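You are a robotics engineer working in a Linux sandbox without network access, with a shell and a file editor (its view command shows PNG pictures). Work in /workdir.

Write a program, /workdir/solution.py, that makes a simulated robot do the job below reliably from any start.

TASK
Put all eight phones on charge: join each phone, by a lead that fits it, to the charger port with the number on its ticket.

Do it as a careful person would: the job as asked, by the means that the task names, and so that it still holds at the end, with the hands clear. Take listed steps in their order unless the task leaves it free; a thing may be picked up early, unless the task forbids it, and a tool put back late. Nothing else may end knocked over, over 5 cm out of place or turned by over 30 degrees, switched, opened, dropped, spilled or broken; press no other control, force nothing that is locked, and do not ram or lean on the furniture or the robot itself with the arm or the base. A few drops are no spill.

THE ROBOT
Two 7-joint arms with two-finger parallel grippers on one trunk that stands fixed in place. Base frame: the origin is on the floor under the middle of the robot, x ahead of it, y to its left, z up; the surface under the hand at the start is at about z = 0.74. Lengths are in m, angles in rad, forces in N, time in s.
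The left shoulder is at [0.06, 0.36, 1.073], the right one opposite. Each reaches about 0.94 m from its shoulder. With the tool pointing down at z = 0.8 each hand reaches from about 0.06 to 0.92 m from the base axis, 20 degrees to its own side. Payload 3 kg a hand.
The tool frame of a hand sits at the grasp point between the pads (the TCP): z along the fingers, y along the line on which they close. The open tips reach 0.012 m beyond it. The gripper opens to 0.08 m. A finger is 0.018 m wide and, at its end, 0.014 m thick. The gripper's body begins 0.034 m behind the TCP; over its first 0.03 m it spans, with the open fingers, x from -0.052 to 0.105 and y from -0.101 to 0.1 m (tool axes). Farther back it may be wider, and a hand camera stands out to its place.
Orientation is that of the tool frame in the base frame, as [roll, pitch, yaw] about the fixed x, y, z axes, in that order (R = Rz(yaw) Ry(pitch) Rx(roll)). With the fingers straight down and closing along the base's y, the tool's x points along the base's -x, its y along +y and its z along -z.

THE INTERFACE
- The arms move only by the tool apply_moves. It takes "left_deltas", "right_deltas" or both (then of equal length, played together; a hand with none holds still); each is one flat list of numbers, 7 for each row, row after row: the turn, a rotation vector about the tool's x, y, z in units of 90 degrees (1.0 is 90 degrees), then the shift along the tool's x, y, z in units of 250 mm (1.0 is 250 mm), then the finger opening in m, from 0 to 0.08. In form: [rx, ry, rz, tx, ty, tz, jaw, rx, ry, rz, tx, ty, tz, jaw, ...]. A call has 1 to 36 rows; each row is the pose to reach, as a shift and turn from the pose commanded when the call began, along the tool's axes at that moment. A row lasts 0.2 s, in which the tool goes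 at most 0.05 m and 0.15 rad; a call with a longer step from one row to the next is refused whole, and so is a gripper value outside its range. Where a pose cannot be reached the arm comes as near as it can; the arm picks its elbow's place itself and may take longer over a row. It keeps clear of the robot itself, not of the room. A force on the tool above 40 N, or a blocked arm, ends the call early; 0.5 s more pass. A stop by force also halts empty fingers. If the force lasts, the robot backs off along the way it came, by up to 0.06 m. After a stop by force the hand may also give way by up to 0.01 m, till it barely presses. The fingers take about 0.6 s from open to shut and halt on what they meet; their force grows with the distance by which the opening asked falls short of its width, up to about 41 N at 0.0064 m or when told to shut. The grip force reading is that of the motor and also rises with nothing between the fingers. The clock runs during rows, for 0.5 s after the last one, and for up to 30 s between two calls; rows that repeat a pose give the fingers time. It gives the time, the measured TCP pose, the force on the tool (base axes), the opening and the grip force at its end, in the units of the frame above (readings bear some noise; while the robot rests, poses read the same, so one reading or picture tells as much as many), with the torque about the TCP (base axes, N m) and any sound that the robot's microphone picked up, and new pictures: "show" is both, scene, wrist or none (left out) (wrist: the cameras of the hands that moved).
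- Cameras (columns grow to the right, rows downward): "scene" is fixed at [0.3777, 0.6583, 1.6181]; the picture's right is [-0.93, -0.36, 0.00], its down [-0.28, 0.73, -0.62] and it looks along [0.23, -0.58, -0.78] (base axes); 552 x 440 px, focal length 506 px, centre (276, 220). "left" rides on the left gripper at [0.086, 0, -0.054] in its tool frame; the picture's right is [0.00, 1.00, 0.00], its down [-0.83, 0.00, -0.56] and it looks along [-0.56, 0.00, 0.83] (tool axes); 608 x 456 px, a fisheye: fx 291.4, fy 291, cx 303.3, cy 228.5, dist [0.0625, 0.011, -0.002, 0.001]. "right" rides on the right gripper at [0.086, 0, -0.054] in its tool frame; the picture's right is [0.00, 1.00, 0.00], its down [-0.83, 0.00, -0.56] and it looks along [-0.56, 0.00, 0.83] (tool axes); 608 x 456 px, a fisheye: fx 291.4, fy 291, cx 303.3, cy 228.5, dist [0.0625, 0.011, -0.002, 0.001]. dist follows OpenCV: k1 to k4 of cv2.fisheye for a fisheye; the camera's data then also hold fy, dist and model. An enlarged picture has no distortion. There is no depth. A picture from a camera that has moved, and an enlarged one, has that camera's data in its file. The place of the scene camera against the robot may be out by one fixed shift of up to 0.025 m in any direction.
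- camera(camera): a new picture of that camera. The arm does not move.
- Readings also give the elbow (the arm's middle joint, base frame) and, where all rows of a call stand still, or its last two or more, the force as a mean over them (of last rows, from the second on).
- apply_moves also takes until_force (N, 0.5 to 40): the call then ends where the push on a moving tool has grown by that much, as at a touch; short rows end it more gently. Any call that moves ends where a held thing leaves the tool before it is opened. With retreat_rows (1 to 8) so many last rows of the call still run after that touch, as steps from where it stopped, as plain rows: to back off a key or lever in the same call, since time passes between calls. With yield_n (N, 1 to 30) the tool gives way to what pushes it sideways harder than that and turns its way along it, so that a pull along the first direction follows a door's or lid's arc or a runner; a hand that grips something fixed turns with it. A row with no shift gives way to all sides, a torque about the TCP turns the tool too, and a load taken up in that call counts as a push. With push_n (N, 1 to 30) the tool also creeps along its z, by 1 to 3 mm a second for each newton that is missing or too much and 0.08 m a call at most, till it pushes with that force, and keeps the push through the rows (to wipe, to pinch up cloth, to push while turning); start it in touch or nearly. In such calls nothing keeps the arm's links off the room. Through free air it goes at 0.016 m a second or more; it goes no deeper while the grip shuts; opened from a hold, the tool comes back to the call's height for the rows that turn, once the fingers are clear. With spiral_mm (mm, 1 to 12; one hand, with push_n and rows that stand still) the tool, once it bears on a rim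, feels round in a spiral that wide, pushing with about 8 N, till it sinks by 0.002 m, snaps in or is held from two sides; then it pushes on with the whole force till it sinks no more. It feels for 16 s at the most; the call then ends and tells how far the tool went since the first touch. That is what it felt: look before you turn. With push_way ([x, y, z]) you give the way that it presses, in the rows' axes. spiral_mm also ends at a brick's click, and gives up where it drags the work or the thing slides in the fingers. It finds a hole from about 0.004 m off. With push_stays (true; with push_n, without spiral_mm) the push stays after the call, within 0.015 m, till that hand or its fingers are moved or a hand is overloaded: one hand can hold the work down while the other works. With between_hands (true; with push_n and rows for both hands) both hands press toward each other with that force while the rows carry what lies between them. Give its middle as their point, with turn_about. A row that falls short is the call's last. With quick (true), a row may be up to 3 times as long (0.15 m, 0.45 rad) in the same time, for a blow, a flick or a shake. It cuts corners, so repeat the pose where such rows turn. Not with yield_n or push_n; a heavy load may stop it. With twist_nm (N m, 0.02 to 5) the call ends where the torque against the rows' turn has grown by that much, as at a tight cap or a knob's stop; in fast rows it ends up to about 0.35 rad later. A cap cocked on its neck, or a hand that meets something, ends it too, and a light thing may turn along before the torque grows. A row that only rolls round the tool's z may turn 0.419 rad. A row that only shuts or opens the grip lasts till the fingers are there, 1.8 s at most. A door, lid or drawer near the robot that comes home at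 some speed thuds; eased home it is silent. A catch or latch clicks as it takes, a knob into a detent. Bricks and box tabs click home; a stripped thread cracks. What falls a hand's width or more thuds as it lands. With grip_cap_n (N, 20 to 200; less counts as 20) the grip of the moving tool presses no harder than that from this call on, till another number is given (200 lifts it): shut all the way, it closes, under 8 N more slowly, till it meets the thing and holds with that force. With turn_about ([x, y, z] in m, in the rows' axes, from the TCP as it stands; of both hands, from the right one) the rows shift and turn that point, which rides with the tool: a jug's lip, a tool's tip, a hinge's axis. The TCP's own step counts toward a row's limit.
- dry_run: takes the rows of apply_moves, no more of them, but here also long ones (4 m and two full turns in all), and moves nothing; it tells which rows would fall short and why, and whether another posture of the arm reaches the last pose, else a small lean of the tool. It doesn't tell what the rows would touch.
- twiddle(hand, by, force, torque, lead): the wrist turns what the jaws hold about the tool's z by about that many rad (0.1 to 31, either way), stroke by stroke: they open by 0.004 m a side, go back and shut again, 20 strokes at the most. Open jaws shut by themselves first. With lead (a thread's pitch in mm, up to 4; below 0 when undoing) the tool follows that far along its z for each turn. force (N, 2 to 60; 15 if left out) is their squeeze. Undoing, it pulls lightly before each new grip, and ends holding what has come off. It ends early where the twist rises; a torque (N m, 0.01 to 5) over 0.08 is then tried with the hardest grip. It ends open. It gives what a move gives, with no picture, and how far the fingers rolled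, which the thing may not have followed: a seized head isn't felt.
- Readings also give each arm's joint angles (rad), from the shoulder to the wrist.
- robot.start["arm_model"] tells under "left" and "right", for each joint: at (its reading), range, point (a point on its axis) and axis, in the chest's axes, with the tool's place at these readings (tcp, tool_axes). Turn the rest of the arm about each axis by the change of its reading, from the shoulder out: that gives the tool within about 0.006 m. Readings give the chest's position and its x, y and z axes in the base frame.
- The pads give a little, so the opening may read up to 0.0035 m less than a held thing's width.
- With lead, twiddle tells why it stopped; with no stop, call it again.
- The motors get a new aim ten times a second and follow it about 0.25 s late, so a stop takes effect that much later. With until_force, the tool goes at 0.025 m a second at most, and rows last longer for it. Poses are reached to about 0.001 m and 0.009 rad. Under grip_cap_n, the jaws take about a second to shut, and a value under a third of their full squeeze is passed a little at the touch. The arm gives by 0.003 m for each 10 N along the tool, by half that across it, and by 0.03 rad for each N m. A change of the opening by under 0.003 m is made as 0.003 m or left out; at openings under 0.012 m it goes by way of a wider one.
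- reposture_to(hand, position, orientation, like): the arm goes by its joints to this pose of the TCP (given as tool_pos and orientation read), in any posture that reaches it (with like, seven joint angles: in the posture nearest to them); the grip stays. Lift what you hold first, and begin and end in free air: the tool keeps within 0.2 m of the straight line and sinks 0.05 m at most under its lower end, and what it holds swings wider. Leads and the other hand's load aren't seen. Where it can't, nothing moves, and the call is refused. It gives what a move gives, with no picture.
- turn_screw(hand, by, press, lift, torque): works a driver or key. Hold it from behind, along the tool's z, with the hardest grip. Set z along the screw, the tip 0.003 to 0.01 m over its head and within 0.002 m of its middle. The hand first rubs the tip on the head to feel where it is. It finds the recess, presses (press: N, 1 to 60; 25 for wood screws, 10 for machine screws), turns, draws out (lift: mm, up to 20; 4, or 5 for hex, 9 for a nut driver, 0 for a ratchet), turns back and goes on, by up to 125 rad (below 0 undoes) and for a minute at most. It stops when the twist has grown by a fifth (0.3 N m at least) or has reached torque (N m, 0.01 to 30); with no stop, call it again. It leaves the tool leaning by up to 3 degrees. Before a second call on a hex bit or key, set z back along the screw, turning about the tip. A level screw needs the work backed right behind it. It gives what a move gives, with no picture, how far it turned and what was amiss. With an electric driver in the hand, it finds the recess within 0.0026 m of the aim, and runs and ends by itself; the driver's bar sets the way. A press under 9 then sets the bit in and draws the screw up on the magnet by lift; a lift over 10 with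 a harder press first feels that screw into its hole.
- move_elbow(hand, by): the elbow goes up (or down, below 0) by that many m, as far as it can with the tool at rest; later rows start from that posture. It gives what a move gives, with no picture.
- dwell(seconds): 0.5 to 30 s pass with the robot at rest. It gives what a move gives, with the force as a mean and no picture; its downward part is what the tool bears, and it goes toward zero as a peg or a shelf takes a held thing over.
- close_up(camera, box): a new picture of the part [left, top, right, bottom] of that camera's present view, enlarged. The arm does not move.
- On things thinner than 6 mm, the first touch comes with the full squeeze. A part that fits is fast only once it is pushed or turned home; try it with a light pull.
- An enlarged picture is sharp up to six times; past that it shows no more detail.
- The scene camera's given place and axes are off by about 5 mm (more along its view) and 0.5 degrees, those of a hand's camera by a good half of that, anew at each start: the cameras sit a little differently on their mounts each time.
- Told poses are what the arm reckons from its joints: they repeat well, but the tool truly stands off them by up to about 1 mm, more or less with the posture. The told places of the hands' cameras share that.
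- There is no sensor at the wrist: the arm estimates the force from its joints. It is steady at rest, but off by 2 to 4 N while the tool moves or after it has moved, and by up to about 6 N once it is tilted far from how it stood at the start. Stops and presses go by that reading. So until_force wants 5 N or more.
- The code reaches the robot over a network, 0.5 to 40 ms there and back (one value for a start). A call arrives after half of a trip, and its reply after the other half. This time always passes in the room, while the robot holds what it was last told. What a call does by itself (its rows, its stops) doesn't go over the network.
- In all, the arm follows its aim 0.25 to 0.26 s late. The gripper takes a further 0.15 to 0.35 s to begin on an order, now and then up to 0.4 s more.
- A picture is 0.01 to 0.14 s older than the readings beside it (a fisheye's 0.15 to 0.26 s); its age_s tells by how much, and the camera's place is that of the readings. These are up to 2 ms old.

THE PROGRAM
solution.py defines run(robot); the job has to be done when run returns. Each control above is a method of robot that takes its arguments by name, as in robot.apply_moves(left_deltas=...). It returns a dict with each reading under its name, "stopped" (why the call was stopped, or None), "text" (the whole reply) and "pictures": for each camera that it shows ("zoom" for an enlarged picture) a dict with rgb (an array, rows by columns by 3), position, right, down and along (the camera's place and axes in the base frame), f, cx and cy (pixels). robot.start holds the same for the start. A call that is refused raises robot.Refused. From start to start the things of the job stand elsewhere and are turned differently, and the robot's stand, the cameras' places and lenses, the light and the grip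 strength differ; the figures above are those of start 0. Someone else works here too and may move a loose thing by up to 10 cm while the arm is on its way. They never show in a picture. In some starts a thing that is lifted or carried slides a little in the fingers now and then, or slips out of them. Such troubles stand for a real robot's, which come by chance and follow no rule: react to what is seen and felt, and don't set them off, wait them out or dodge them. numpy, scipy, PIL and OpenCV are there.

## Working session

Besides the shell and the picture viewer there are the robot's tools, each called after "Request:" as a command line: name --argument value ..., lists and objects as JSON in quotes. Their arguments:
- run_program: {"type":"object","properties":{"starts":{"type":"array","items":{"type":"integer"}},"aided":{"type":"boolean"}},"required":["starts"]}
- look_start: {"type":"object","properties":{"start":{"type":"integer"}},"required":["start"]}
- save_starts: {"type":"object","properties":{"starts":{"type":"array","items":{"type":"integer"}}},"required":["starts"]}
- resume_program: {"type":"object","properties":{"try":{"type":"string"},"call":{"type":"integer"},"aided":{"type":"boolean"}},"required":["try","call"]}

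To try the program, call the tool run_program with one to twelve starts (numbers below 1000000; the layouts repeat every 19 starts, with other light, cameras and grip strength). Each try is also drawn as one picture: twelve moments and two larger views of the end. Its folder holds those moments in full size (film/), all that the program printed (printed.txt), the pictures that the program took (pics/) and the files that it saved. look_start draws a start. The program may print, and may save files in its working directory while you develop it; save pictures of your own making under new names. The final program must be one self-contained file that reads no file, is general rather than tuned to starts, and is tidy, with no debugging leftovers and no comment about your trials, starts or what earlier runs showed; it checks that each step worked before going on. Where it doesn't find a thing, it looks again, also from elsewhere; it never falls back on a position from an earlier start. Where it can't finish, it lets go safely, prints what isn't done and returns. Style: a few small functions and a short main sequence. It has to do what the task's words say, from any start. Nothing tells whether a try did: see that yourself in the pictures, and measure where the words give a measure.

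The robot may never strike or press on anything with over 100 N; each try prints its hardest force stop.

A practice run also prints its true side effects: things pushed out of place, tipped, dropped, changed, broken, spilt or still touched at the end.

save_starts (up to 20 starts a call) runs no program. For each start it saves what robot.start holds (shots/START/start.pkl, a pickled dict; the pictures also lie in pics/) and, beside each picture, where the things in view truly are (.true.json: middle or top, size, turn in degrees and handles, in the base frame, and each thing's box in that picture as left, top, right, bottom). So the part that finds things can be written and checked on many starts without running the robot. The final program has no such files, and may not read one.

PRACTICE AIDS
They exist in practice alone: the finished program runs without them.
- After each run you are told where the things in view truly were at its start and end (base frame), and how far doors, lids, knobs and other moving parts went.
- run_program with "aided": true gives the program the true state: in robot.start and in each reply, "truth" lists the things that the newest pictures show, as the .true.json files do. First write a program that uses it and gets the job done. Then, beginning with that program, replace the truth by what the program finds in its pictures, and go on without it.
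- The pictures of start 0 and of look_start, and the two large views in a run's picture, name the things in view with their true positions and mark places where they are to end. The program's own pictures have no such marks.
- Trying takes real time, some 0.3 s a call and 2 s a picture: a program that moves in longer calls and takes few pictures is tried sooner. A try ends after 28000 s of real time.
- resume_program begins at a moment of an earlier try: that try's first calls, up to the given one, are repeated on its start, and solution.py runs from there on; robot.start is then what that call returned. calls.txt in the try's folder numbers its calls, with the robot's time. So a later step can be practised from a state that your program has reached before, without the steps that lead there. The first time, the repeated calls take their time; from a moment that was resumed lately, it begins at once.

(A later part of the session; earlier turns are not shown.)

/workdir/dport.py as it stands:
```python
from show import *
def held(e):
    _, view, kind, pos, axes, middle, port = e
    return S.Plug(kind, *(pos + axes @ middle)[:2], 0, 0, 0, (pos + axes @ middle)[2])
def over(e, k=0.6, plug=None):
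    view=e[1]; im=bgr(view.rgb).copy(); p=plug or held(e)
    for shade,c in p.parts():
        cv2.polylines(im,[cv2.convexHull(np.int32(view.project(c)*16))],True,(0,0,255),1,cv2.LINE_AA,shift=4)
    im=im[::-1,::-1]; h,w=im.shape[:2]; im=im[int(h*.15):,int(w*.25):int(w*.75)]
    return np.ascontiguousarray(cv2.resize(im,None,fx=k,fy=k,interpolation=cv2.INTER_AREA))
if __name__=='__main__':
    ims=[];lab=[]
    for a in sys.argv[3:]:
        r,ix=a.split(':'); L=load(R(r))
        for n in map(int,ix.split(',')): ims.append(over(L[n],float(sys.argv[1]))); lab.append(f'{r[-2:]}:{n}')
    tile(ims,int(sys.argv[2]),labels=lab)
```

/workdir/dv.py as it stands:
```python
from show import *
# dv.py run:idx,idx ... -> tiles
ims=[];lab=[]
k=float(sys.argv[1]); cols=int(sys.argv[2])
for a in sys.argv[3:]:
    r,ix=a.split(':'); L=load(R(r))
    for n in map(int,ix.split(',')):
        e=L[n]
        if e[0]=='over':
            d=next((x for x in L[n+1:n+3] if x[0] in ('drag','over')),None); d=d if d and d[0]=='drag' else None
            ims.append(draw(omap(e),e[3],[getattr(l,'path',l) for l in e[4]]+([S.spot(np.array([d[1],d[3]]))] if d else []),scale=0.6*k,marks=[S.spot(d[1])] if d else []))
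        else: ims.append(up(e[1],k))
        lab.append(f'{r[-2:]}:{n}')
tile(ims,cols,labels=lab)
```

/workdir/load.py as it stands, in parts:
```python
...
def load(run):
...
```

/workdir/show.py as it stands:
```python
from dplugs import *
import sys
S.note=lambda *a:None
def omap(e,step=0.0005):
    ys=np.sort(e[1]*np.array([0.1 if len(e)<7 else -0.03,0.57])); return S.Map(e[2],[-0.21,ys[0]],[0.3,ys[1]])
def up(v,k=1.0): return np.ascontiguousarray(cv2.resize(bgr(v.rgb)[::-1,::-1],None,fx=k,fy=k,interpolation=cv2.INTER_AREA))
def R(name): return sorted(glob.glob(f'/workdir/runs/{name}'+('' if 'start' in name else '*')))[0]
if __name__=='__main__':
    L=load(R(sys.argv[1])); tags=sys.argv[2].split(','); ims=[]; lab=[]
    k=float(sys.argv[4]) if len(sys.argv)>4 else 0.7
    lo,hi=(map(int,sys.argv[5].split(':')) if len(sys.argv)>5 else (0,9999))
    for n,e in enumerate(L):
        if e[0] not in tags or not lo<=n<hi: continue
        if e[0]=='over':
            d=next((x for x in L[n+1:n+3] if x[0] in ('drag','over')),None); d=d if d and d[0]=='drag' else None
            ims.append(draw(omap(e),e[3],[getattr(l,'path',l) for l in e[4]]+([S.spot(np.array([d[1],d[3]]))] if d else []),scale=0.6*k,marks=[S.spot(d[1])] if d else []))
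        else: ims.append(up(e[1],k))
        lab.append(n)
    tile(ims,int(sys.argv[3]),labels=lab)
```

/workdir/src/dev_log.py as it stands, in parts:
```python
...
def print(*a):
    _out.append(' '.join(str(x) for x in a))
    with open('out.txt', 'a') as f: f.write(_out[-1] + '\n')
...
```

```bash
cd /workdir; tail -5 runs/030_start25/printed.txt; tail -5 runs/030_start27/printed.txt; ls runs/030_start25 runs/030_start26; nproc; free -g; python lg.py 030_start23 030_start34 030_start24
```

```text
runs/030_start25:
calls.txt
film
film.png
out.txt
pics
printed.txt
solution.py
state.pkl

runs/030_start26:
out.txt
pics
printed.txt
solution.py
state.pkl
2
               total        used        free      shared  buff/cache   available
Mem:               3           0           3           0           0           3
Swap:              0           0           0
##### 030_start23

#8 t74 AC,AC,AC,Ar GRIP(0.10,0.42,-0.33) A s0.55 w15.1 h0.12+0.4 #11 IN20
#13 t114 AC,AC,AC,A*r GRIP(0.09,0.39,1.96) r sk-0.1 r0.11 s0.38 w8.8 #15 L-1.8 H hw8.8 rw8.6 #18 L-2.0 IN21
#20 t195 AC,AC,AC PULL(0.25,0.24,-0.2) c3 0.14,0.30>0.12,0.40 cw2.2
#22 t310 AC,AC,AC GRIP(0.20,0.30,-0.67) A p-0.10 w15.1 h0.11+0.39 #25 IN40
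#27 t358 AC,AC,A*C GRIP(0.09,0.33,1.87) C r0.58 low3.6 w12.4 H hw6.3 rw11.2 #31 L-0.6 IN41
#33 t514 AC,AC GRIP(0.24,0.40,0.46) A w15.1 h0.12+0.4 #36 IN30
#38 t560 AC,A*C GRIP(0.06,0.37,1.56) C r-0.56 dn2.7 w12.4 H hw6.3 rw11.2 #42 L-1.6 IN31
#44 t634 AC GRIP(0.15,0.39,0.44) A w15.1 h0.12+0.4 #47 IN10
#49 t678 A*C GRIP(0.09,0.41,1.86) C r0.17 w11.3 H hw6.5 rw11.2 #53 L-2.0 IN11
#64 t764 AC,AC,AC,Ar GRIP(0.17,-0.36,-0.32) A w15.1 h0.12-0.39 #67 NOSNAP6.8 IN50
#69 t816 AC,AC,A*C,Ar GRIP(0.10,-0.37,-1.52) C w11.0 #71 L0.6 IN51
#73 t858 AC,AC,Ar GRIP(0.21,-0.43,-0.07) A w15.1 h0.12-0.4 #76 IN70
#78 t905 AC,A*C,Ar GRIP(0.11,-0.38,-1.41) C r0.17 w12.1 H hw6.5 rw11.2 #82 L-2.8 NOSNAP1.1 IN71
#84 t980 AC,Ar PULL(0.11,-0.20,0.24) c3 -0.04,-0.23>-0.08,-0.42 cw2.0
#86 t1008 AC,Ar PULL(0.02,-0.29,0.96) c3 -0.06,-0.40>0.00,-0.46 cw2.2
#88 t1039 AC,Ar PULL(0.02,-0.33,1.39) c2 0.00,-0.43>0.16,-0.46 cw1.6
#90 t1107 AC,Ar GRIP(0.08,-0.39,2.42) A s0.54 dn2.2 w14.9 h0.08-0.4 #93 NOSNAP5.8 IN60
#95 t1156 AC,A*r PULL(0.07,-0.40,-1.57) c1 0.07,-0.32>0.02,-0.28 cw2.2
#97 t1183 AC,A*r GRIP(0.06,-0.37,-1.34) r s0.43 w8.6 #99 L-0.8 IN61
#101 t1228 AC GRIP(0.10,-0.36,1.52) A w15.1 h0.12-0.4 #104 IN80
#106 t1273 A*C GRIP(0.10,-0.41,-1.33) C w11.2 #108 L0.4 IN81 | All eight phones are on charge.
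##### 030_start34

#8 t79 AC,AC,AC,Ar GRIP(0.16,0.38,-0.1) A w15.0 h0.14+0.4 #11 IN40
#13 t122 AC,AC,A*C,Ar GRIP(0.10,0.38,1.62) C w11.1 #15 L-1.0 IN41
#17 t160 AC,AC,Ar GRIP(0.26,0.44,-0.19) A sk0.4 low-2.4 s0.46 w15.3 h0.12+0.4 #20 IN20
#22 t207 AC,AC,A*r GRIP(0.10,0.38,2.12) r sk-0.3 s0.37 w8.7 #24 L0.8 IN21
#26 t322 AC,AC GRIP(0.19,0.33,-0.07) A dn0.3 w15.0 h0.12+0.4 #29 IN30
#31 t369 AC,A*C GRIP(0.08,0.40,1.89) C w11.1 #33 L-2.4 IN31
#35 t418 AC PULL(0.18,0.26,-0.09) c2 0.06,0.27>-0.02,0.36 cw1.8
#37 t562 AC GRIP(0.09,0.30,-0.68) A w15.0 h0.12+0.4 #40 IN10
#42 t607 A*C GRIP(0.09,0.41,1.88) C r0.09 w11.4 H hw6.3 rw11.1 #46 L-1.4 IN11
#57 t693 AC,AC,AC,Ar GRIP(0.24,-0.41,-0.34) A dn-0. w15.0 h0.12-0.39 #60 IN50
#62 t741 AC,AC,A*C,Ar GRIP(0.09,-0.37,-1.58) C w11.1 #64 L-2.0 IN51
#66 t784 AC,AC,Ar GRIP(0.26,-0.31,-0.25) A dn0.3 w15.0 h0.12-0.4 #69 IN70
#71 t831 AC,A*C!,Ar GRIP(0.09,-0.40,-1.6) C r1.54 w6.3 H hw6.0 rw11.1 #75 L-2.4 IN71
#77 t910 AC,Ar PULL(0.19,-0.24,0.28) c2 0.07,-0.27>0.00,-0.38 cw1.8
#79 t936 AC,Ar GRIP(0.10,-0.29,0.63) A w15.0 h0.12-0.4 #82 IN80
#84 t981 A*C,Ar GRIP(0.10,-0.39,-1.38) C r0.20 w11.7 H hw6.6 rw10.8 #88 L-3.6 H hw6.0 rw11.1 #91 L-0.8 IN81
#93 t1145 Ar PULL(0.08,-0.21,-0.17) c2 -0.02,-0.19>-0.08,-0.34 cw1.8
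#95 t1175 Ar GRIP(0.01,-0.27,0.64) A s0.57 dn-0.1 w15.0 h0.12-0.4 #98 IN60
#100 t1221 A*r GRIP(0.08,-0.40,-1.54) r r-0.14 s0.36 w8.7 #102 L-7.2 H hw4.2 | the other hand did not get hold of the plug put
#104 t1288 A*r GRIP(0.07,-0.36,-0.62) r r-1.53 s0.40 w8.7 #106 L-1.0 IN61 | All eight phones are on charge.
##### 030_start24

#8 t76 AC,AC,AC,Ar GRIP(0.10,0.37,-0.37) A w15.2 h0.14+0.4 #11 IN40
#13 t118 AC,AC,A*C,Ar GRIP(0.10,0.37,1.62) C w11.2 #15 L-2.2 IN41
#17 t155 AC,AC,Ar PULL(0.27,0.45,-0.09) c1 0.23,0.45>0.16,0.34 cw2.2
#19 t183 AC,AC,Ar GRIP(0.22,0.35,0.21) A s0.51 w15.2 h0.12+0.4 #22 IN20
#24 t338 AC,AC,A*r GRIP(0.10,0.39,1.93) r sk-0.1 r-0.54 s0.35 w8.7 #26 L-2.6 H hw8.4 rw8.7 #29 L-3.2 H hw8.4 rw8.7 #32 L-3.2 | the round plug for ticket 2 did not snap in put
#33 t564 AC,AC,A*r GRIP(0.08,0.37,0.51) r r0.08 s0.35 w8.7 #35 L-0.6 NOSNAP1. NOSNAP5.9 #37 L1.0 NOSNAP13.2 NOSNAP13.2 H hw9.3 rw8.7 #41 L-6.4 | the round plug for ticket 2 did not snap in put
#42 t718 AC,AC,A*r PULL(0.08,0.36,0.53) c2 0.08,0.31>-0.06,0.24 cw1.9
#44 t748 AC,AC,A*r GRIP(-0.04,0.27,-0.01) r s0.35 w8.7 #46 L-1.0 NOSNAP0.9 NOSNAP6.1 #48 L-0.6 NOSNAP13.2 NOSNAP13.3 H hw9.3 rw8.7 #52 L-5.6 | the round plug for ticket 2 did not snap in put
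#53 t861 AC,AC,A*r GRIP(0.07,0.34,-0.1) r r-0.60 p0.20 s0.37 dn2. w8.7 #55 L2.4 H![ 0.5 -3.   3.9] hw8.4 rw8.7 #58 L-6.8 H hw8.4 rw8.7 | !! 958.0 left [0.0591 0.2008 0.2004] None ['heard: thud, thud'] #61 L-3.8 | the round plug for ticket 2 did not snap in put
#62 t987 A-,AC,AC,A*r PULL(0.07,0.35,0.14) c13 0.05,0.29>0.04,0.22 cw2.5
#64 t1014 A-,AC,AC,A*r GRIP(0.03,0.28,0.69) r r0.83 s0.32 dn2.2 w11.8 #66 L-0.3 NOSNAP2.6 NOSNAP5.4 #68 L-4.6 H hw8.7 rw8.7 #71 L-3.4 | the round plug for ticket 2 did not snap in put
#72 t1164 A-,A-,AC,AC,A!-,A*r GRIP(-0.06,0.12,-3.02) r sk3.2 r-1.05 p-0.18 low-2.8 s0.06 | the plug is no longer where it was seen
#74 t1186 A-,AC,AC,-r,A*r GRIP(-0.06,0.12,-0.39) r sk-0.1 r0.76 p0.20 low-2.3 s0.09 | the plug is no longer where it was seen
#76 t1207 A-,AC,AC,A*r GRIP(0.07,0.31,-0.72) r r0.95 p0.08 s0.35 dn3.5 w8.7 #78 L1.6 H hw9.0 rw8.7 #81 L-3.0 H hw8.7 rw8.7 #84 L-3.2 | the round plug for ticket 2 did not snap in put
#85 t1330 A-,AC,AC,A*r PULL(0.06,0.32,-0.29) c1 0.02,0.32>-0.06,0.30 cw1.9
#87 t1357 A-,AC,AC,A*r GRIP(-0.03,0.27,0.11) r r-0.15 s0.35 w8.7 #89 L-1.0 NOSNAP1.1 NOSNAP6.1 #91 L1.0 NOSNAP13.2 NOSNAP13.3 H hw9.3 rw8.7 #95 L-5.8 | the round plug for ticket 2 did not snap in put
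#96 t1470 A-,AC,AC,A*r START(0.07,0.33,-0.17) | fetch back [True, False] | unplug [-0.6 -0.1 -0.2] 0.0152 | !! 1486.9 left [0.183  0.0799 0.144 ] None ['heard: pop'] h0.12+0.39 #99 IN20
#104 t1520 A-,AC,AC,A*r PULL(0.13,0.29,0.37) c3 0.10,0.26>-0.04,0.32 cw2.5
#107 t1554 AC,AC,AC,Ar GRIP(0.12,-0.41,-0.35) A w15.2 h0.12-0.39 #110 IN50
#112 t1601 AC,AC,A*C,Ar GRIP(0.10,-0.37,-1.52) C w11.2 #114 L-0.8 IN51
#116 t1643 AC,AC,Ar GRIP(0.21,-0.30,-0.09) A w15.2 h0.12-0.4 #119 IN70
#121 t1690 AC,A*C,Ar GRIP(0.11,-0.36,-1.2) C w11.2 #123 L-0.8 IN71
#125 t1732 AC,Ar START(0.24,-0.25,-0.34) | fetch back [False, False] | a cable offers no place to grip it
#126 t1742 AC,Ar START(0.24,-0.25,-0.34) | fetch back [False, False] | a cable offers no place to grip it
#127 t1752 AC,Ar START(0.24,-0.25,-0.34) | fetch back [False, False] | a cable offers no place to grip it
#128 t1762 AC,Ar PULL(0.08,-0.22,-0.34) c3 -0.03,-0.18>-0.06,-0.34 cw1.9
#130 t1790 AC,Ar GRIP(0.03,-0.27,0.74) A r0.07 s0.44 dn2.7 w14.9 h0.12-0.4 #133 IN60
#135 t1835 AC,A*r GRIP(0.10,-0.41,-1.59) r low-1.5 s0.41 w8.7 #137 L-1.4 H hw8.7 rw8.7 #140 L-1.0 IN61
#142 t1918 AC START(0.14,-0.23,-0.56) | fetch back [False, False] | a cable offers no place to grip it
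#143 t1928 AC START(0.14,-0.23,-0.56) | fetch back [False, False] | a cable offers no place to grip it
#144 t1936 AC START(0.14,-0.23,-0.56) | fetch back [False, False] | a cable offers no place to grip it
#145 t1946 AC START(0.14,-0.23,-0.56) | fetch back [False, False] | a cable offers no place to grip it
#146 t1954 AC START(0.14,-0.23,-0.56) | fetch back [False, False] | a cable offers no place to grip it
#147 t1963 AC START(0.14,-0.23,-0.56) | fetch back [False, False] | a cable offers no place to grip it
#148 t1971 AC START(0.14,-0.23,-0.56) | fetch back [False, False] | a cable offers no place to grip it
#149 t1980 AC START(0.14,-0.23,-0.57) | fetch back [False, False] | a cable offers no place to grip it | Not on charge: tickets [2, 3, 1, 8]
```

```bash
cd /workdir && dmesg 2>/dev/null | tail -5 | cut -c1-200; cat /sys/fs/cgroup/memory.events 2>/dev/null; cat /sys/fs/cgroup/memory.peak /sys/fs/cgroup/memory.max 2>/dev/null; python lg.py 030_start28 030_start30 030_start32 030_start25 030_start27 | cut -c1-260
```

```text
##### 030_start28

#8 t76 AC,AC,AC,Ar GRIP(0.24,0.37,-0.6) A w15.2 h0.12+0.39 #11 NOSNAP4.7 IN40
#13 t121 AC,AC,A*C,Ar GRIP(0.06,0.39,1.74) C w10.7 #15 L1.2 IN41
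#17 t158 AC,AC,Ar GRIP(0.19,0.45,-0.48) A s0.52 dn0.5 w15.2 h0.12+0.4 #20 NOSNAP1. IN20
#22 t255 AC,AC,A*r GRIP(0.10,0.39,1.89) r r1.40 s0.37 w11.1 #24 L1.3 IN21
#26 t395 AC,AC GRIP(0.08,0.29,-0.41) A dn2.9 w14.8 h0.12+0.4 #29 NOSNAP0.2 NOSNAP0.3 H hw7.4 rw15.2 #33 IN30
#35 t502 AC,A*C GRIP(0.07,0.36,1.88) C w11.1 #37 L2.0 NOSNAP0.4 IN31
#39 t614 AC PULL(0.24,0.24,-0.16) c2 0.08,0.27>0.08,0.42 cw1.5
#41 t643 AC GRIP(0.18,0.30,-0.87) A w15.2 h0.12+0.4 #44 IN10
#46 t689 A*C GRIP(0.09,0.41,1.83) C w11.1 #48 L0.8 NOSNAP-0.4 NOSNAP-0.2 #50 L1.4 IN11
#61 t762 AC,AC,AC,Ar GRIP(0.17,-0.43,-0.52) A w15.2 h0.18-0.41 #64 IN50
#66 t811 AC,AC,A*-,Ar START | fetch back [True, False] | unplug [-0.7  0.9  0.5] 0.0152 | !! 827.0 right [ 0.1828 -0.0167  0.1443] None ['heard: pop'] h0.11-0.39 #69 IN50
#72 t860 AC,AC,A*C,Ar GRIP(0.10,-0.38,-1.47) C w11.1 #74 L0.4 IN51
#76 t904 AC,AC,Ar GRIP(0.22,-0.34,-0.19) A w15.2 h0.12-0.4 #79 IN70
#81 t951 AC,A*C,Ar PULL(0.10,-0.40,-1.45) c1 0.10,-0.35>0.06,-0.30 cw1.1
#83 t978 AC,A*C,Ar GRIP(0.09,-0.37,-0.92) C w11.1 #85 L-0.6 IN71
#87 t1021 AC,Ar GRIP(0.16,-0.32,0.88) A w15.2 h0.12-0.4 #90 NOSNAP2.1 NOSNAP3.6 H hw7.8 rw15.2 #94 IN80
#96 t1123 A*C,Ar GRIP(0.08,-0.37,-1.24) C w10.7 #98 L0.0 IN81
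#100 t1213 Ar PULL(0.17,-0.24,-0.18) c3 -0.03,-0.18>-0.08,-0.42 cw1.1
#102 t1243 A!-,Ar GRIP(0.08,-0.28,0.74) A s0.55 dn-0.1 w15.2 h0.12-0.4 #105 IN60
#107 t1290 A*r GRIP(0.09,-0.40,-1.51) r r1.51 s0.38 w8.5 #109 L-1.2 NOSNAP16.8 NOSNAP16.8 #111 L-1.2 NOSNAP16.9 NOSNAP17. H hw8.5 rw8.5 #115 L-1.8 NOSNAP16.1 NOSNAP16.1 | the round plug for ticket 6 did not snap in put
#117 t1420 A*r GRIP(0.08,-0.36,-0.45) r s0.36 w8.5 #119 L-1.0 NOSNAP16.4 NOSNAP16.4 #121 L-0.8 NOSNAP16.5 NOSNAP16.5 H hw8.5 rw8.5 #125 L-0.6 NOSNAP16.3 NOSNAP16.3 | the round plug for ticket 6 did not snap in put
#127 t1548 A*r GRIP(0.07,-0.29,0.08) r sk-0.1 r-0.33 p-0.23 low2.2 s0.13 | the plug is no longer where it was seen
#129 t1568 A*r PULL(0.07,-0.29,0.07) c1 0.04,-0.27>-0.04,-0.26 cw0.0 | no grip on the cable alone
#131 t1591 A*r START(0.07,-0.29,0.07) | fetch back [True, False] | unplug [0.2 1.  0.6] 0.0152 | !! 1606.7 right [ 0.1834 -0.0482  0.1448] None ['heard: pop'] h0.12-0.4 #134 IN60
#143 t1642 A*r GRIP(0.06,-0.27,0.17) r s0.40 w8.5 #145 L-0.6 NOSNAP16.4 NOSNAP16.6 #147 L-1.0 NOSNAP16.5 NOSNAP16.6 H hw8.5 rw8.5 #151 L-1.4 NOSNAP16.2 NOSNAP16.2 | the round plug for ticket 6 did not snap in put
#153 t1771 A*r GRIP(0.07,-0.25,0.64) r r1.55 s0.36 w8.5 #155 L0.2 NOSNAP15.8 NOSNAP15.7 #157 L0.2 NOSNAP15.6 NOSNAP15.6 H hw8.5 rw8.5 #161 L-0.8 NOSNAP16.2 NOSNAP16.3 | the round plug for ticket 6 did not snap in put
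#163 t1899 A*r GRIP(0.07,-0.35,-0.68) r r-0.65 p-0.45 s0.25 w8.1 #165 L-2.6 H hw8.9 rw8.5 #168 L-0.6 NOSNAP16. NOSNAP16.1 #170 L-0.2 NOSNAP16.4 NOSNAP16.4 | the round plug for ticket 6 did not snap in put | Not on charge: tickets [6]
##### 030_start30

#8 t79 AC,AC,AC,Ar GRIP(0.23,0.40,-0.3) A w15.0 h0.12+0.39 #11 NOSNAP0.5 NOSNAP1.2 H hw7.7 rw15.0 #15 IN40
#17 t164 AC,AC,A*C,Ar GRIP(0.06,0.35,1.11) C w11.0 #19 L-0.6 IN41
#21 t200 AC,AC,Ar GRIP(0.20,0.46,0.1) A s0.50 w15.2 h0.12+0.4 #24 IN20
#26 t319 AC,AC,A*r GRIP(0.10,0.38,1.98) r sk-0.1 r1.49 s0.35 w8.8 #28 L0.8 NOSNAP3.4 NOSNAP5.5 #30 L1.6 H hw8.8 rw8.5 #33 L0.6 NOSNAP2.6 NOSNAP4.8 | the round plug for ticket 2 did not snap in put
#35 t524 AC,AC,A*r GRIP(0.07,0.35,0.43) r s0.34 w8.8 | not there [-10.6  -1.6   8.1] | not there [-12.    2.    2.2] H hw8.8 rw8.5 #39 L-1.4 NOSNAP8.1 NOSNAP7.9 | the round plug for ticket 2 did not snap in put
#41 t627 AC,AC,A*r GRIP(0.08,0.34,0.27) r r-0.19 s0.34 w11.5 | again 8.3 #43 L-2.2 H hw8.8 rw8.5 | not there [-10.2   4.4  -1.4] #46 L-1.4 NOSNAP7.9 NOSNAP7.8 | the round plug for ticket 2 did not snap in put
#48 t733 AC,AC,A*r START(0.08,0.35,0.24) | fetch back [True, False] | unplug [-0.1 -1.5  7. ] 0.0 | the plug did not come out of its port
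#50 t757 AC,AC,A*r GRIP(0.07,0.35,0.29) r r1.03 p0.18 low1.4 s0.39 w12.0 #52 L-1.6 H hw12.0 rw12.3 #55 L-2.4 NOSNAP6.3 NOSNAP6.5 #57 L-5.4 | the round plug for ticket 2 did not snap in put
#58 t862 AC,AC,A*r PULL(0.07,0.33,0.21) c16 0.05,0.30>-0.02,0.30 cw2.5
#60 t890 AC,AC,A*r GRIP(0.01,0.31,0.05) r s0.38 w8.5 #62 L-0.6 NOSNAP16.9 NOSNAP16.9 #64 L-0.8 NOSNAP16.8 NOSNAP17. H hw8.5 rw8.5 #68 L-3.0 | the round plug for ticket 2 did not snap in put
#69 t1050 AC,AC,A*r GRIP(0.07,0.31,-0.01) r p0.13 s0.38 w8.5 #71 L-1.0 NOSNAP14.6 NOSNAP15.3 #73 L-1.0 NOSNAP14.6 NOSNAP15. H hw8.5 rw8.5 #77 L-1.2 NOSNAP14.1 NOSNAP14.7 | the round plug for ticket 2 did not snap in put
#79 t1172 AC,AC,A*r PULL(0.07,0.31,0.03) c21 0.02,0.30>0.00,0.36 cw0.0 | no grip on the cable alone
#81 t1195 AC,AC,A*r START(0.07,0.31,0.13) | fetch back [True, False] | unplug [-0.1 -0.7  6.6] 0.0 | the plug did not come out of its port
#83 t1218 AC,AC,A*r GRIP(0.07,0.31,0.14) r r-0.62 s0.33 w12.0 #85 L3.8 H hw12.3 rw12.0 #88 L3.4 H hw12.3 rw12.0 #91 L3.6 | the round plug for ticket 2 did not snap in put
#92 t1338 AC,AC,A*r GRIP(0.08,0.35,0.56) r p-0.17 s0.33 w8.5 #94 L-0.8 NOSNAP14.4 NOSNAP14.7 #96 L-0.8 NOSNAP14.3 NOSNAP14.8 H hw8.8 rw8.5 #100 L-0.6 NOSNAP14.4 NOSNAP14.8 | the round plug for ticket 2 did not snap in put
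#102 t1464 AC,AC,A*r PULL(0.08,0.35,0.6) c3 0.04,0.32>0.02,0.30 cw2.5
#104 t1490 AC,AC,A*r PULL(0.07,0.33,0.48) c9 0.02,0.30>-0.02,0.32 cw2.7 | no grip on the cable alone
#106 t1515 AC,AC,A*r START(0.07,0.33,0.46) | fetch back [True, False] | unplug [-0.   0.8  0.2] 0.0152 | !! 1530.8 left [0.1834 0.08   0.1435] None ['heard: pop'] h0.12+0.39 #109 NOSNAP1.1 NOSNAP4.4 H hw9.0 rw15.0 #113 NOSNAP3.6 IN20
#119 t1621 AC,AC,AC,Ar GRIP(0.20,-0.35,-0.17) A w15.0 h0.12-0.39 #122 IN50
#124 t1669 AC,AC,A*C,Ar GRIP(0.09,-0.37,-1.54) C w11.0 #126 L-2.0 IN51
#128 t1711 AC,AC,Ar GRIP(0.22,-0.40,0.14) A w15.0 h0.12-0.4 #131 IN70
#133 t1759 AC,A*C!,Ar GRIP(0.10,-0.39,-1.54) C r1.53 w6.0 H hw6.0 rw11.0 #137 L-1.4 IN71
#139 t1836 AC,Ar PULL(0.24,-0.26,-0.06) c5 0.06,-0.26>-0.02,-0.40 cw1.8
#141 t1863 AC,Ar GRIP(0.13,-0.31,0.6) A w15.0 h0.12-0.4 #144 IN80
#146 t1911 A*C!,Ar GRIP(0.10,-0.39,-1.46) C r-1.57 w6.0 H hw6.0 rw11.2 #150 L-0.4 IN81
#152 t1986 Ar PULL(0.17,-0.22,-0.04) c4 -0.01,-0.21>-0.02,-0.42 cw2.0
#154 t2014 Ar GRIP(0.08,-0.27,0.93) A s0.47 w15.0 h0.12-0.4 #157 IN60
#159 t2059 A*r GRIP(0.14,-0.27,-0.66) r sk2.8 r0.32 s0.33 w8.8 put
#161 t2092 A*r GRIP(0.09,-0.34,-1.35) r r0.08 s0.38 w8.8 #163 L-1.4 H hw8.8 rw8.5 #166 L-4.0 H hw8.5 rw8.5 #169 L-1.8 IN61 | Not on charge: tickets [2, 3, 1]
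##### 030_start32

#8 t80 AC,AC,AC,Ar PULL(0.23,0.28,-0.17) c2 0.09,0.30>0.12,0.42 cw2.1
#10 t104 AC,AC,AC,A!C!,Ar PULL(0.20,0.32,-1.14) c22 0.10,0.43>-0.02,0.32 cw2.4
#12 t134 AC,AC,AC,Ar PULL(0.14,0.32,-0.14) c12 0.09,0.33>-0.06,0.44 cw1.9
#14 t163 AC,AC,AC,Ar GRIP(-0.01,0.43,-0.18) A w15.1 h0.18+0.35 #17 IN40
#19 t293 AC,AC,A*C,Ar GRIP(0.12,0.30,1.14) C w11.1 #21 L-2.0 IN41
#23 t380 AC,AC,Ar GRIP(0.20,0.38,0.0) A w15.1 h0.13+0.44 #26 IN10
#28 t427 A*C,Ar PULL(0.12,0.34,-1.22) c3 0.08,0.42>0.00,0.34 cw1.6
#30 t453 A*C!,Ar PULL(0.00,0.37,-1.59) c2 0.00,0.41>0.10,0.44 cw1.6
#32 t540 A*C!,Ar GRIP(0.07,0.40,-2.19) C r1.56 w6.1 H hw6.1 rw11.1 #36 L0.8 IN11
#38 t651 A-,Ar GRIP(0.11,0.38,-0.22) A s0.49 w15.1 h0.11+0.4 #41 IN20
#43 t697 A-,A*r GRIP(0.06,0.31,3.08) r sk-3.1 p-0.11 s0.31 w8.5 put
#45 t731 A-,A*r PULL(0.08,0.37,1.76) c1 0.09,0.33>0.10,0.28 cw1.8
#47 t756 A-,A*r GRIP(0.07,0.33,2.14) r sk-0.2 r1.37 p-0.22 s0.36 w8.5 #49 L-1.2 NOSNAP16.5 NOSNAP16.4 #51 L-1.4 H hw8.5 rw8.5 #54 L-0.4 NOSNAP16.5 NOSNAP16.5 | the round plug for ticket 2 did not snap in put
#56 t869 A-,A*r PULL(0.07,0.36,0.34) c1 0.04,0.29>0.04,0.22 cw0.0 | no grip on the cable alone
#58 t890 A-,A*r GRIP(0.07,0.36,0.34) r p-0.09 s0.33 dn7.6 | a finger came down on something
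#60 t910 A-,A*r START(0.07,0.35,0.34) | fetch back [True, False] | unplug [-1.1 -1.   3.9] 0.0149 | !! 926.1 left [0.1819 0.0807 0.1437] None ['heard: pop'] h0.12+0.37 #63 NOSNAP-0.3 NOSNAP3.1 H hw7.5 rw15.1 #67 NOSNAP2.9 NOSNAP2.8 | the A plug for ticket 2 di
#73 t1020 A-,Ar GRIP(0.09,0.37,0.12) A r-0.33 p-0.53 s0.41 w16.3 h0.12+0.4 H hw7.6 rw15.1 #78 IN20
#80 t1093 A-,A*r GRIP(0.06,0.27,0.84) r sk0.2 r0.13 s0.37 w8.5 #82 L-1.2 NOSNAP17.8 NOSNAP17.8 #84 L-1.2 NOSNAP17.2 NOSNAP17.2 H hw8.5 rw8.5 #88 L-0.2 NOSNAP16.7 NOSNAP16.6 | the round plug for ticket 2 did not snap in put
#91 t1268 AC,AC,AC,Ar GRIP(0.14,-0.42,-0.31) A w15.0 h0.18-0.41 #94 IN50
#96 t1316 AC,AC,A*C,Ar GRIP(0.16,-0.39,-1.38) C w11.1 #98 L0.2 IN51
#100 t1358 AC,AC,Ar GRIP(0.19,-0.33,-0.05) A w15.1 h0.12-0.4 #103 IN70
#105 t1405 AC,A*C,Ar GRIP(0.09,-0.41,-1.47) C w10.9 #107 L0.4 IN71
#109 t1447 AC,Ar GRIP(0.15,-0.29,-0.17) A sk0.2 w15.1 h0.12-0.4 #112 IN80
#114 t1491 A*C,Ar PULL(0.12,-0.42,-1.48) c4 0.11,-0.38>0.14,-0.32 cw1.3
#116 t1518 A*C,Ar GRIP(0.15,-0.36,-1.08) C w11.1 #118 L2.8 IN81
#120 t1558 Ar GRIP(0.09,-0.33,1.49) A s0.53 w15.1 h0.12-0.4 #123 IN60
#125 t1604 A*r GRIP(0.09,-0.38,-1.57) r s0.39 w8.5 #127 L0.6 IN61 | Not on charge: tickets [2, 3]
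##### 030_start25

#8 t74 AC,AC,AC,Ar GRIP(0.12,0.42,-0.3) A s0.52 w14.8 h0.11+0.42 #11 IN20
#13 t115 AC,AC,AC,A*r GRIP(0.08,0.40,2.02) r sk-0.1 r0.90 s0.36 w11.8 #15 L0.7 IN21
#17 t154 AC,AC,AC GRIP(0.17,0.31,0.07) A w14.8 h0.11+0.39
##### 030_start27

#8 t76 AC,AC,AC,Ar GRIP(0.10,0.37,-0.41) A w15.0 h0.11+0.39 #11 IN40
#13 t119 AC,AC,A!C,A*-,Ar START | fetch back [True, False] | unplug [ 0.  -0.5  1. ] 0.015 | !! 135.3 left [0.1838 0.0162 0.1442] None ['heard: pop'] h0.15+0.4 #16 IN40
#19 t165 AC,AC,A!C,A*-,Ar START | fetch back [True, False] | unplug [ 0.  -0.5  0.7] 0.015 | !! 197.2 left [0.1833 0.0161 0.1443] None ['heard: pop'] h0.17+0.39 #22 IN40
#25 t241 AC,AC,A*C,Ar GRIP(0.14,0.39,1.59) C w10.9 #27 L-1.0 IN41
#29 t279 AC,AC,Ar GRIP(0.20,0.43,-0.44) A s0.51 w15.0 h0.12+0.4 #32 IN20
#34 t325 AC,AC,A*r GRIP(0.10,0.39,2.01) r sk-0.2 r-0.41 s0.39 w11.5 #36 L-0.0 IN21
#38 t371 AC,AC GRIP(0.19,0.31,-0.14) A w15.0 h0.12+0.4 #41
```

```bash
cd /workdir && python dport.py 0.8 8 030_start24:15,26,29,32,35,37,41,46 030_start23:15,18,82 030_start34:24,88,102,106 030_start24:137
```

```text
(no output)
```

View /workdir/view/t.png

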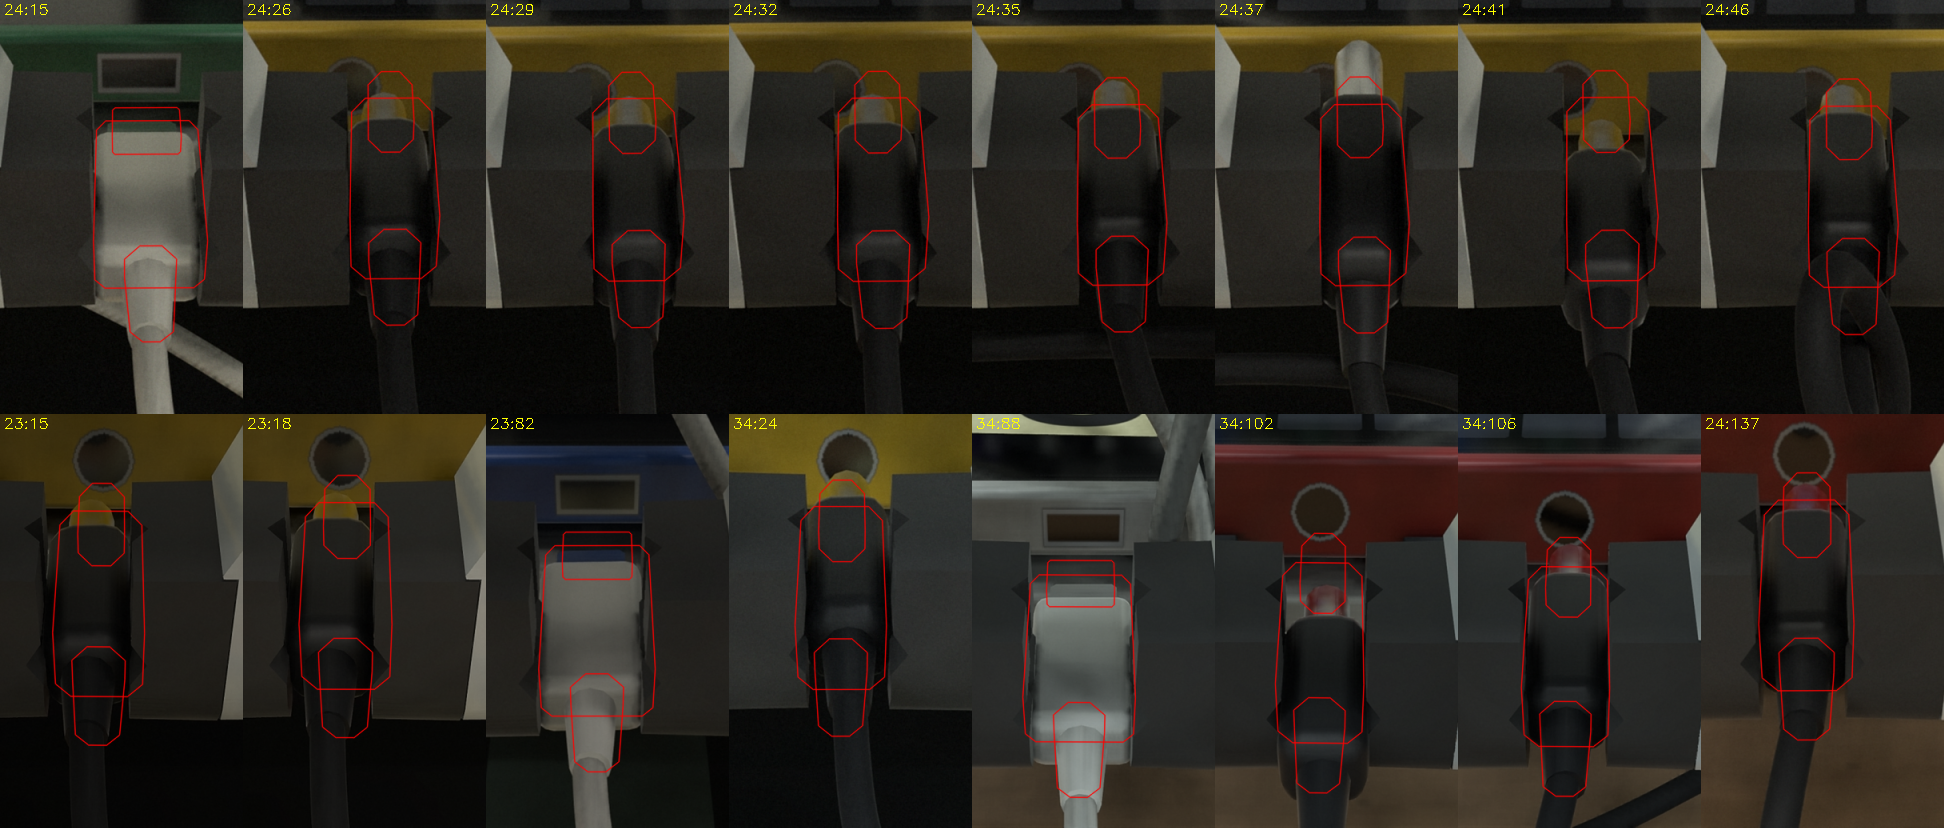

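```bash
cd /workdir && python dv.py 0.5 6 030_start28:109,110,111,112,138,172 030_start30:28,29,30,33,34,115 030_start32:49,50,51,54,68,90 030_start24:1,16,23,26,100,106 2>&1 | tail -3; python - <<'E'
from show import *
for r in ('030_start28','030_start30','030_start32','030_start24'):
    L=load(R(r)); print(r,[(i,e[0]) for i,e in enumerate(L) if e[0] in ('rackview',)])
E
```

```text
030_start28 [(60, 'rackview'), (172, 'rackview'), (181, 'rackview')]
030_start30 [(118, 'rackview'), (179, 'rackview')]
030_start32 [(90, 'rackview'), (137, 'rackview')]
030_start24 [(106, 'rackview'), (150, 'rackview')]
```

View /workdir/view/t.png

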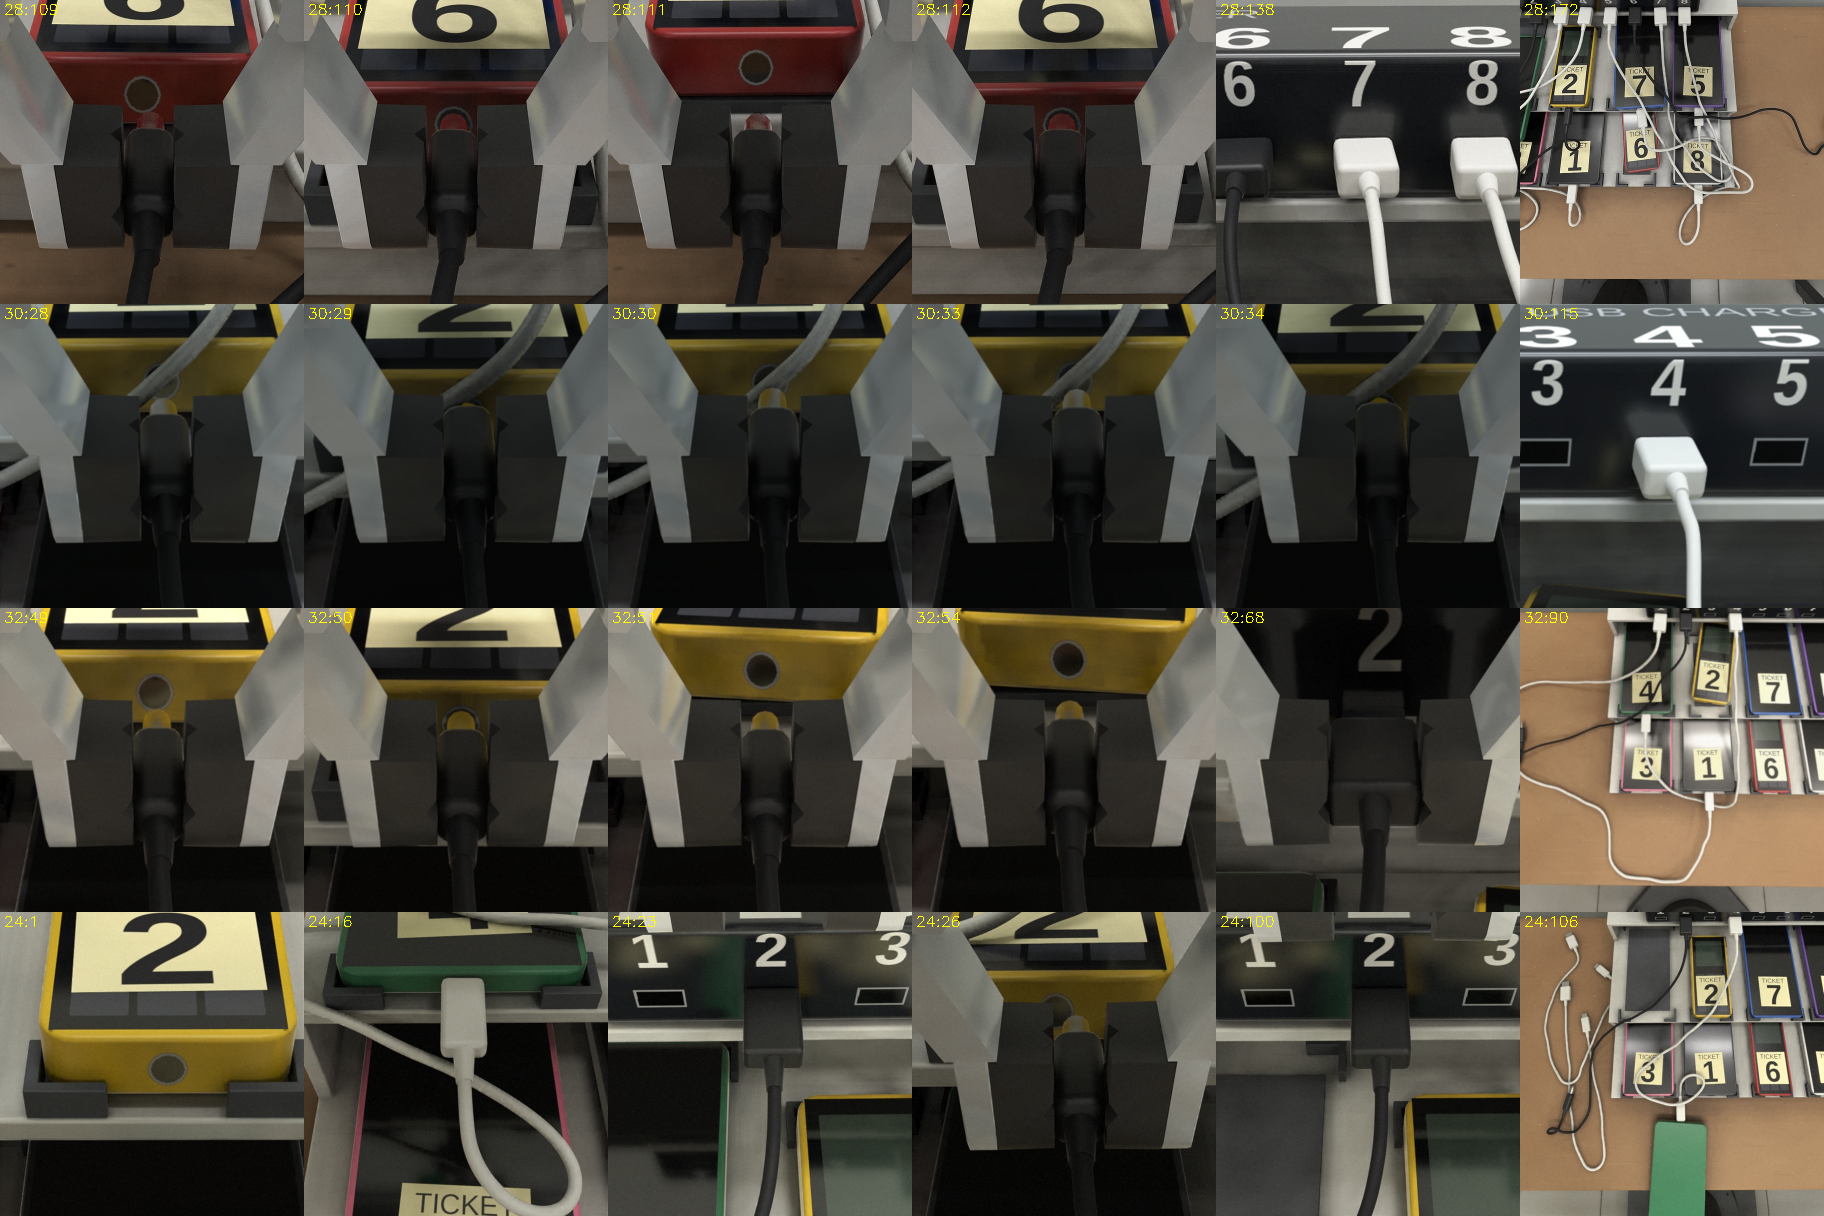

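```bash
cd /workdir && for s in 23 24 25 27 28 30 32 34; do echo -n "$s: "; grep "^phone" runs/030_start$s/out.txt | python -c "
import sys,re
for l in sys.stdin:
    v=[float(x) for x in re.findall(r'-?\d+\.\d*',l)]; n=l.split()[1]
    y=v[1]; ny=min((.132,.044,-.044,-.132),key=lambda a:abs(a-y)); nz=(0.024 if v[0]<.05 else .074)+(.0077 if 'round' in l else .0053)
    print(f'{n}{l.split()[2][0]}({(y-ny)*1e3:.1f},{(v[2]-nz)*1e3:.1f};{v[3]:.2f},{v[4]:.2f})',end=' ')
print()"; done; sed -n '/#53 leads/,/#62 leads/p' runs/030_start24/out.txt | cut -c1-150; python dv.py 0.5 6 030_start24:53,55,56,57,58,59,60,61,62 2>&1 | tail -1
```

```text
23: 4C(-0.3,0.2;0.45,0.13) 2r(-0.3,0.3;0.14,0.31) 3C(-0.2,0.0;0.95,0.23) 1C(-0.3,-0.1;0.75,0.17) 5C(-0.4,0.0;0.51,0.12) 7C(-0.4,-0.2;0.44,0.05) 8C(0.0,0.0;1.04,0.32) 6r(-0.6,0.0;0.11,0.52) 
24: 4C(-0.8,-1.0;0.46,0.13) 2r(-5.0,4.1;0.02,0.04) 3C(-0.1,-0.7;0.94,0.23) 1C(0.2,-0.5;0.73,0.19) 5C(-0.3,-1.1;0.57,0.15) 7C(-0.1,-0.3;0.40,0.09) 8C(0.0,-0.9;1.10,0.31) 6r(0.1,-0.8;0.09,0.56) 
25: 4C(-0.2,-0.2;0.35,0.11) 2r(0.5,0.0;0.03,0.17) 3C(0.4,0.5;0.90,0.25) 1C(1.0,0.1;0.81,0.19) 5C(-0.6,-0.8;0.52,0.15) 7C(-0.7,-0.4;0.43,0.06) 8C(-0.2,-1.2;1.11,0.33) 6r(-0.2,-0.5;0.14,0.64) 
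27: 4C(0.1,-0.3;0.29,0.04) 2r(0.6,-0.2;0.05,0.11) 3C(0.1,0.0;0.79,0.23) 1C(0.5,-0.2;0.65,0.18) 5C(-0.6,-0.4;0.42,0.13) 7C(3.0,-4.7;0.37,0.03) 8C(-0.5,-0.9;1.02,0.33) 6r(-0.4,-0.1;0.15,0.55) 
28: 4C(-0.1,0.1;0.38,0.05) 2r(-0.2,0.7;0.23,0.13) 3C(-0.5,0.0;0.88,0.23) 1C(-0.5,0.4;0.77,0.21) 5C(-0.3,0.5;0.70,0.16) 7C(-0.2,0.1;0.48,0.04) 8C(-0.4,0.4;1.11,0.32) 6r(-0.6,0.3;0.11,0.62) 
30: 4C(0.4,-0.9;0.35,0.07) 2r(0.1,-0.6;0.05,0.15) 3C(0.1,-1.0;0.82,0.22) 1C(0.3,-0.9;0.71,0.13) 5C(0.0,-0.6;0.57,0.07) 7C(-0.2,-0.8;0.43,0.00) 8C(-0.2,-0.4;1.12,0.32) 6r(-0.5,-0.5;0.11,0.67) 
32: 4C(0.2,-0.1;0.45,0.11) 2r(-0.7,0.2;0.13,0.15) 3C(0.1,0.4;0.83,0.25) 1C(0.1,0.1;0.72,0.14) 5C(-0.3,0.6;0.55,0.14) 7C(0.6,-0.1;0.49,0.09) 8C(0.1,0.3;1.05,0.32) 6r(-0.1,0.4;0.13,0.54) 
34: 4C(-0.4,0.2;0.56,0.08) 2r(-0.4,0.0;0.05,0.23) 3C(-0.3,0.2;0.92,0.23) 1C(-0.3,0.4;0.72,0.11) 5C(0.3,0.1;0.59,0.11) 7C(0.3,0.3;0.47,0.05) 8C(0.6,0.0;1.06,0.30) 6r(0.1,0.2;0.12,0.52) 
#53 leads 861 [('AC', 0), ('AC', 5), ('A*r', 29)] 5
choices 3.0 0.0 9.0
choices 2.0 1.5 7.5
way grip ['grip', 'grip', 'start over'] 0 [0.0677 0.3367 0.0047] -0.1
close round 1 at [0.0686 0.3361 0.0076] d [ 0.9 -0.7  2.9] hd -0.07 yaw -0.10 roll -0.60 pitch 0.20 low 0.5 score 0.37 [0.37, 0.36]
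down [-0.4 -0.7  2. ] True depth 4.7
width 8.7 of 13.1
#55 port [ 0.  -3.9  0.7] 0.11 lift 2.4 0.0087
helper [ 0.5 -3.   3.9] True roll 0.00
helper width 8.4
turned [ 0.2 -0.3 -0.3] width 8.4
regripped 8.7
#58 port [ 0.  -1.2  0.1] 0.11 lift -6.8 0.0087
helper [ 0.3 -0.1 -0.2] False roll 0.00
helper width 8.4
turned [-0.   0.6  0.5] width 8.4
regripped 8.7
  !! 958.0 left [0.0591 0.2008 0.2004] None ['heard: thud, thud']
#61 port [ 0.  -1.3  0.7] 0.12 lift -3.8 0.0087
the round plug for ticket 2 did not snap in; looking again
put (0.08+0.36j) 0.5 0.0
#62 leads 987 [('A-', 24), ('AC', 0), ('AC', 1), ('A*r', 21)] 7
```

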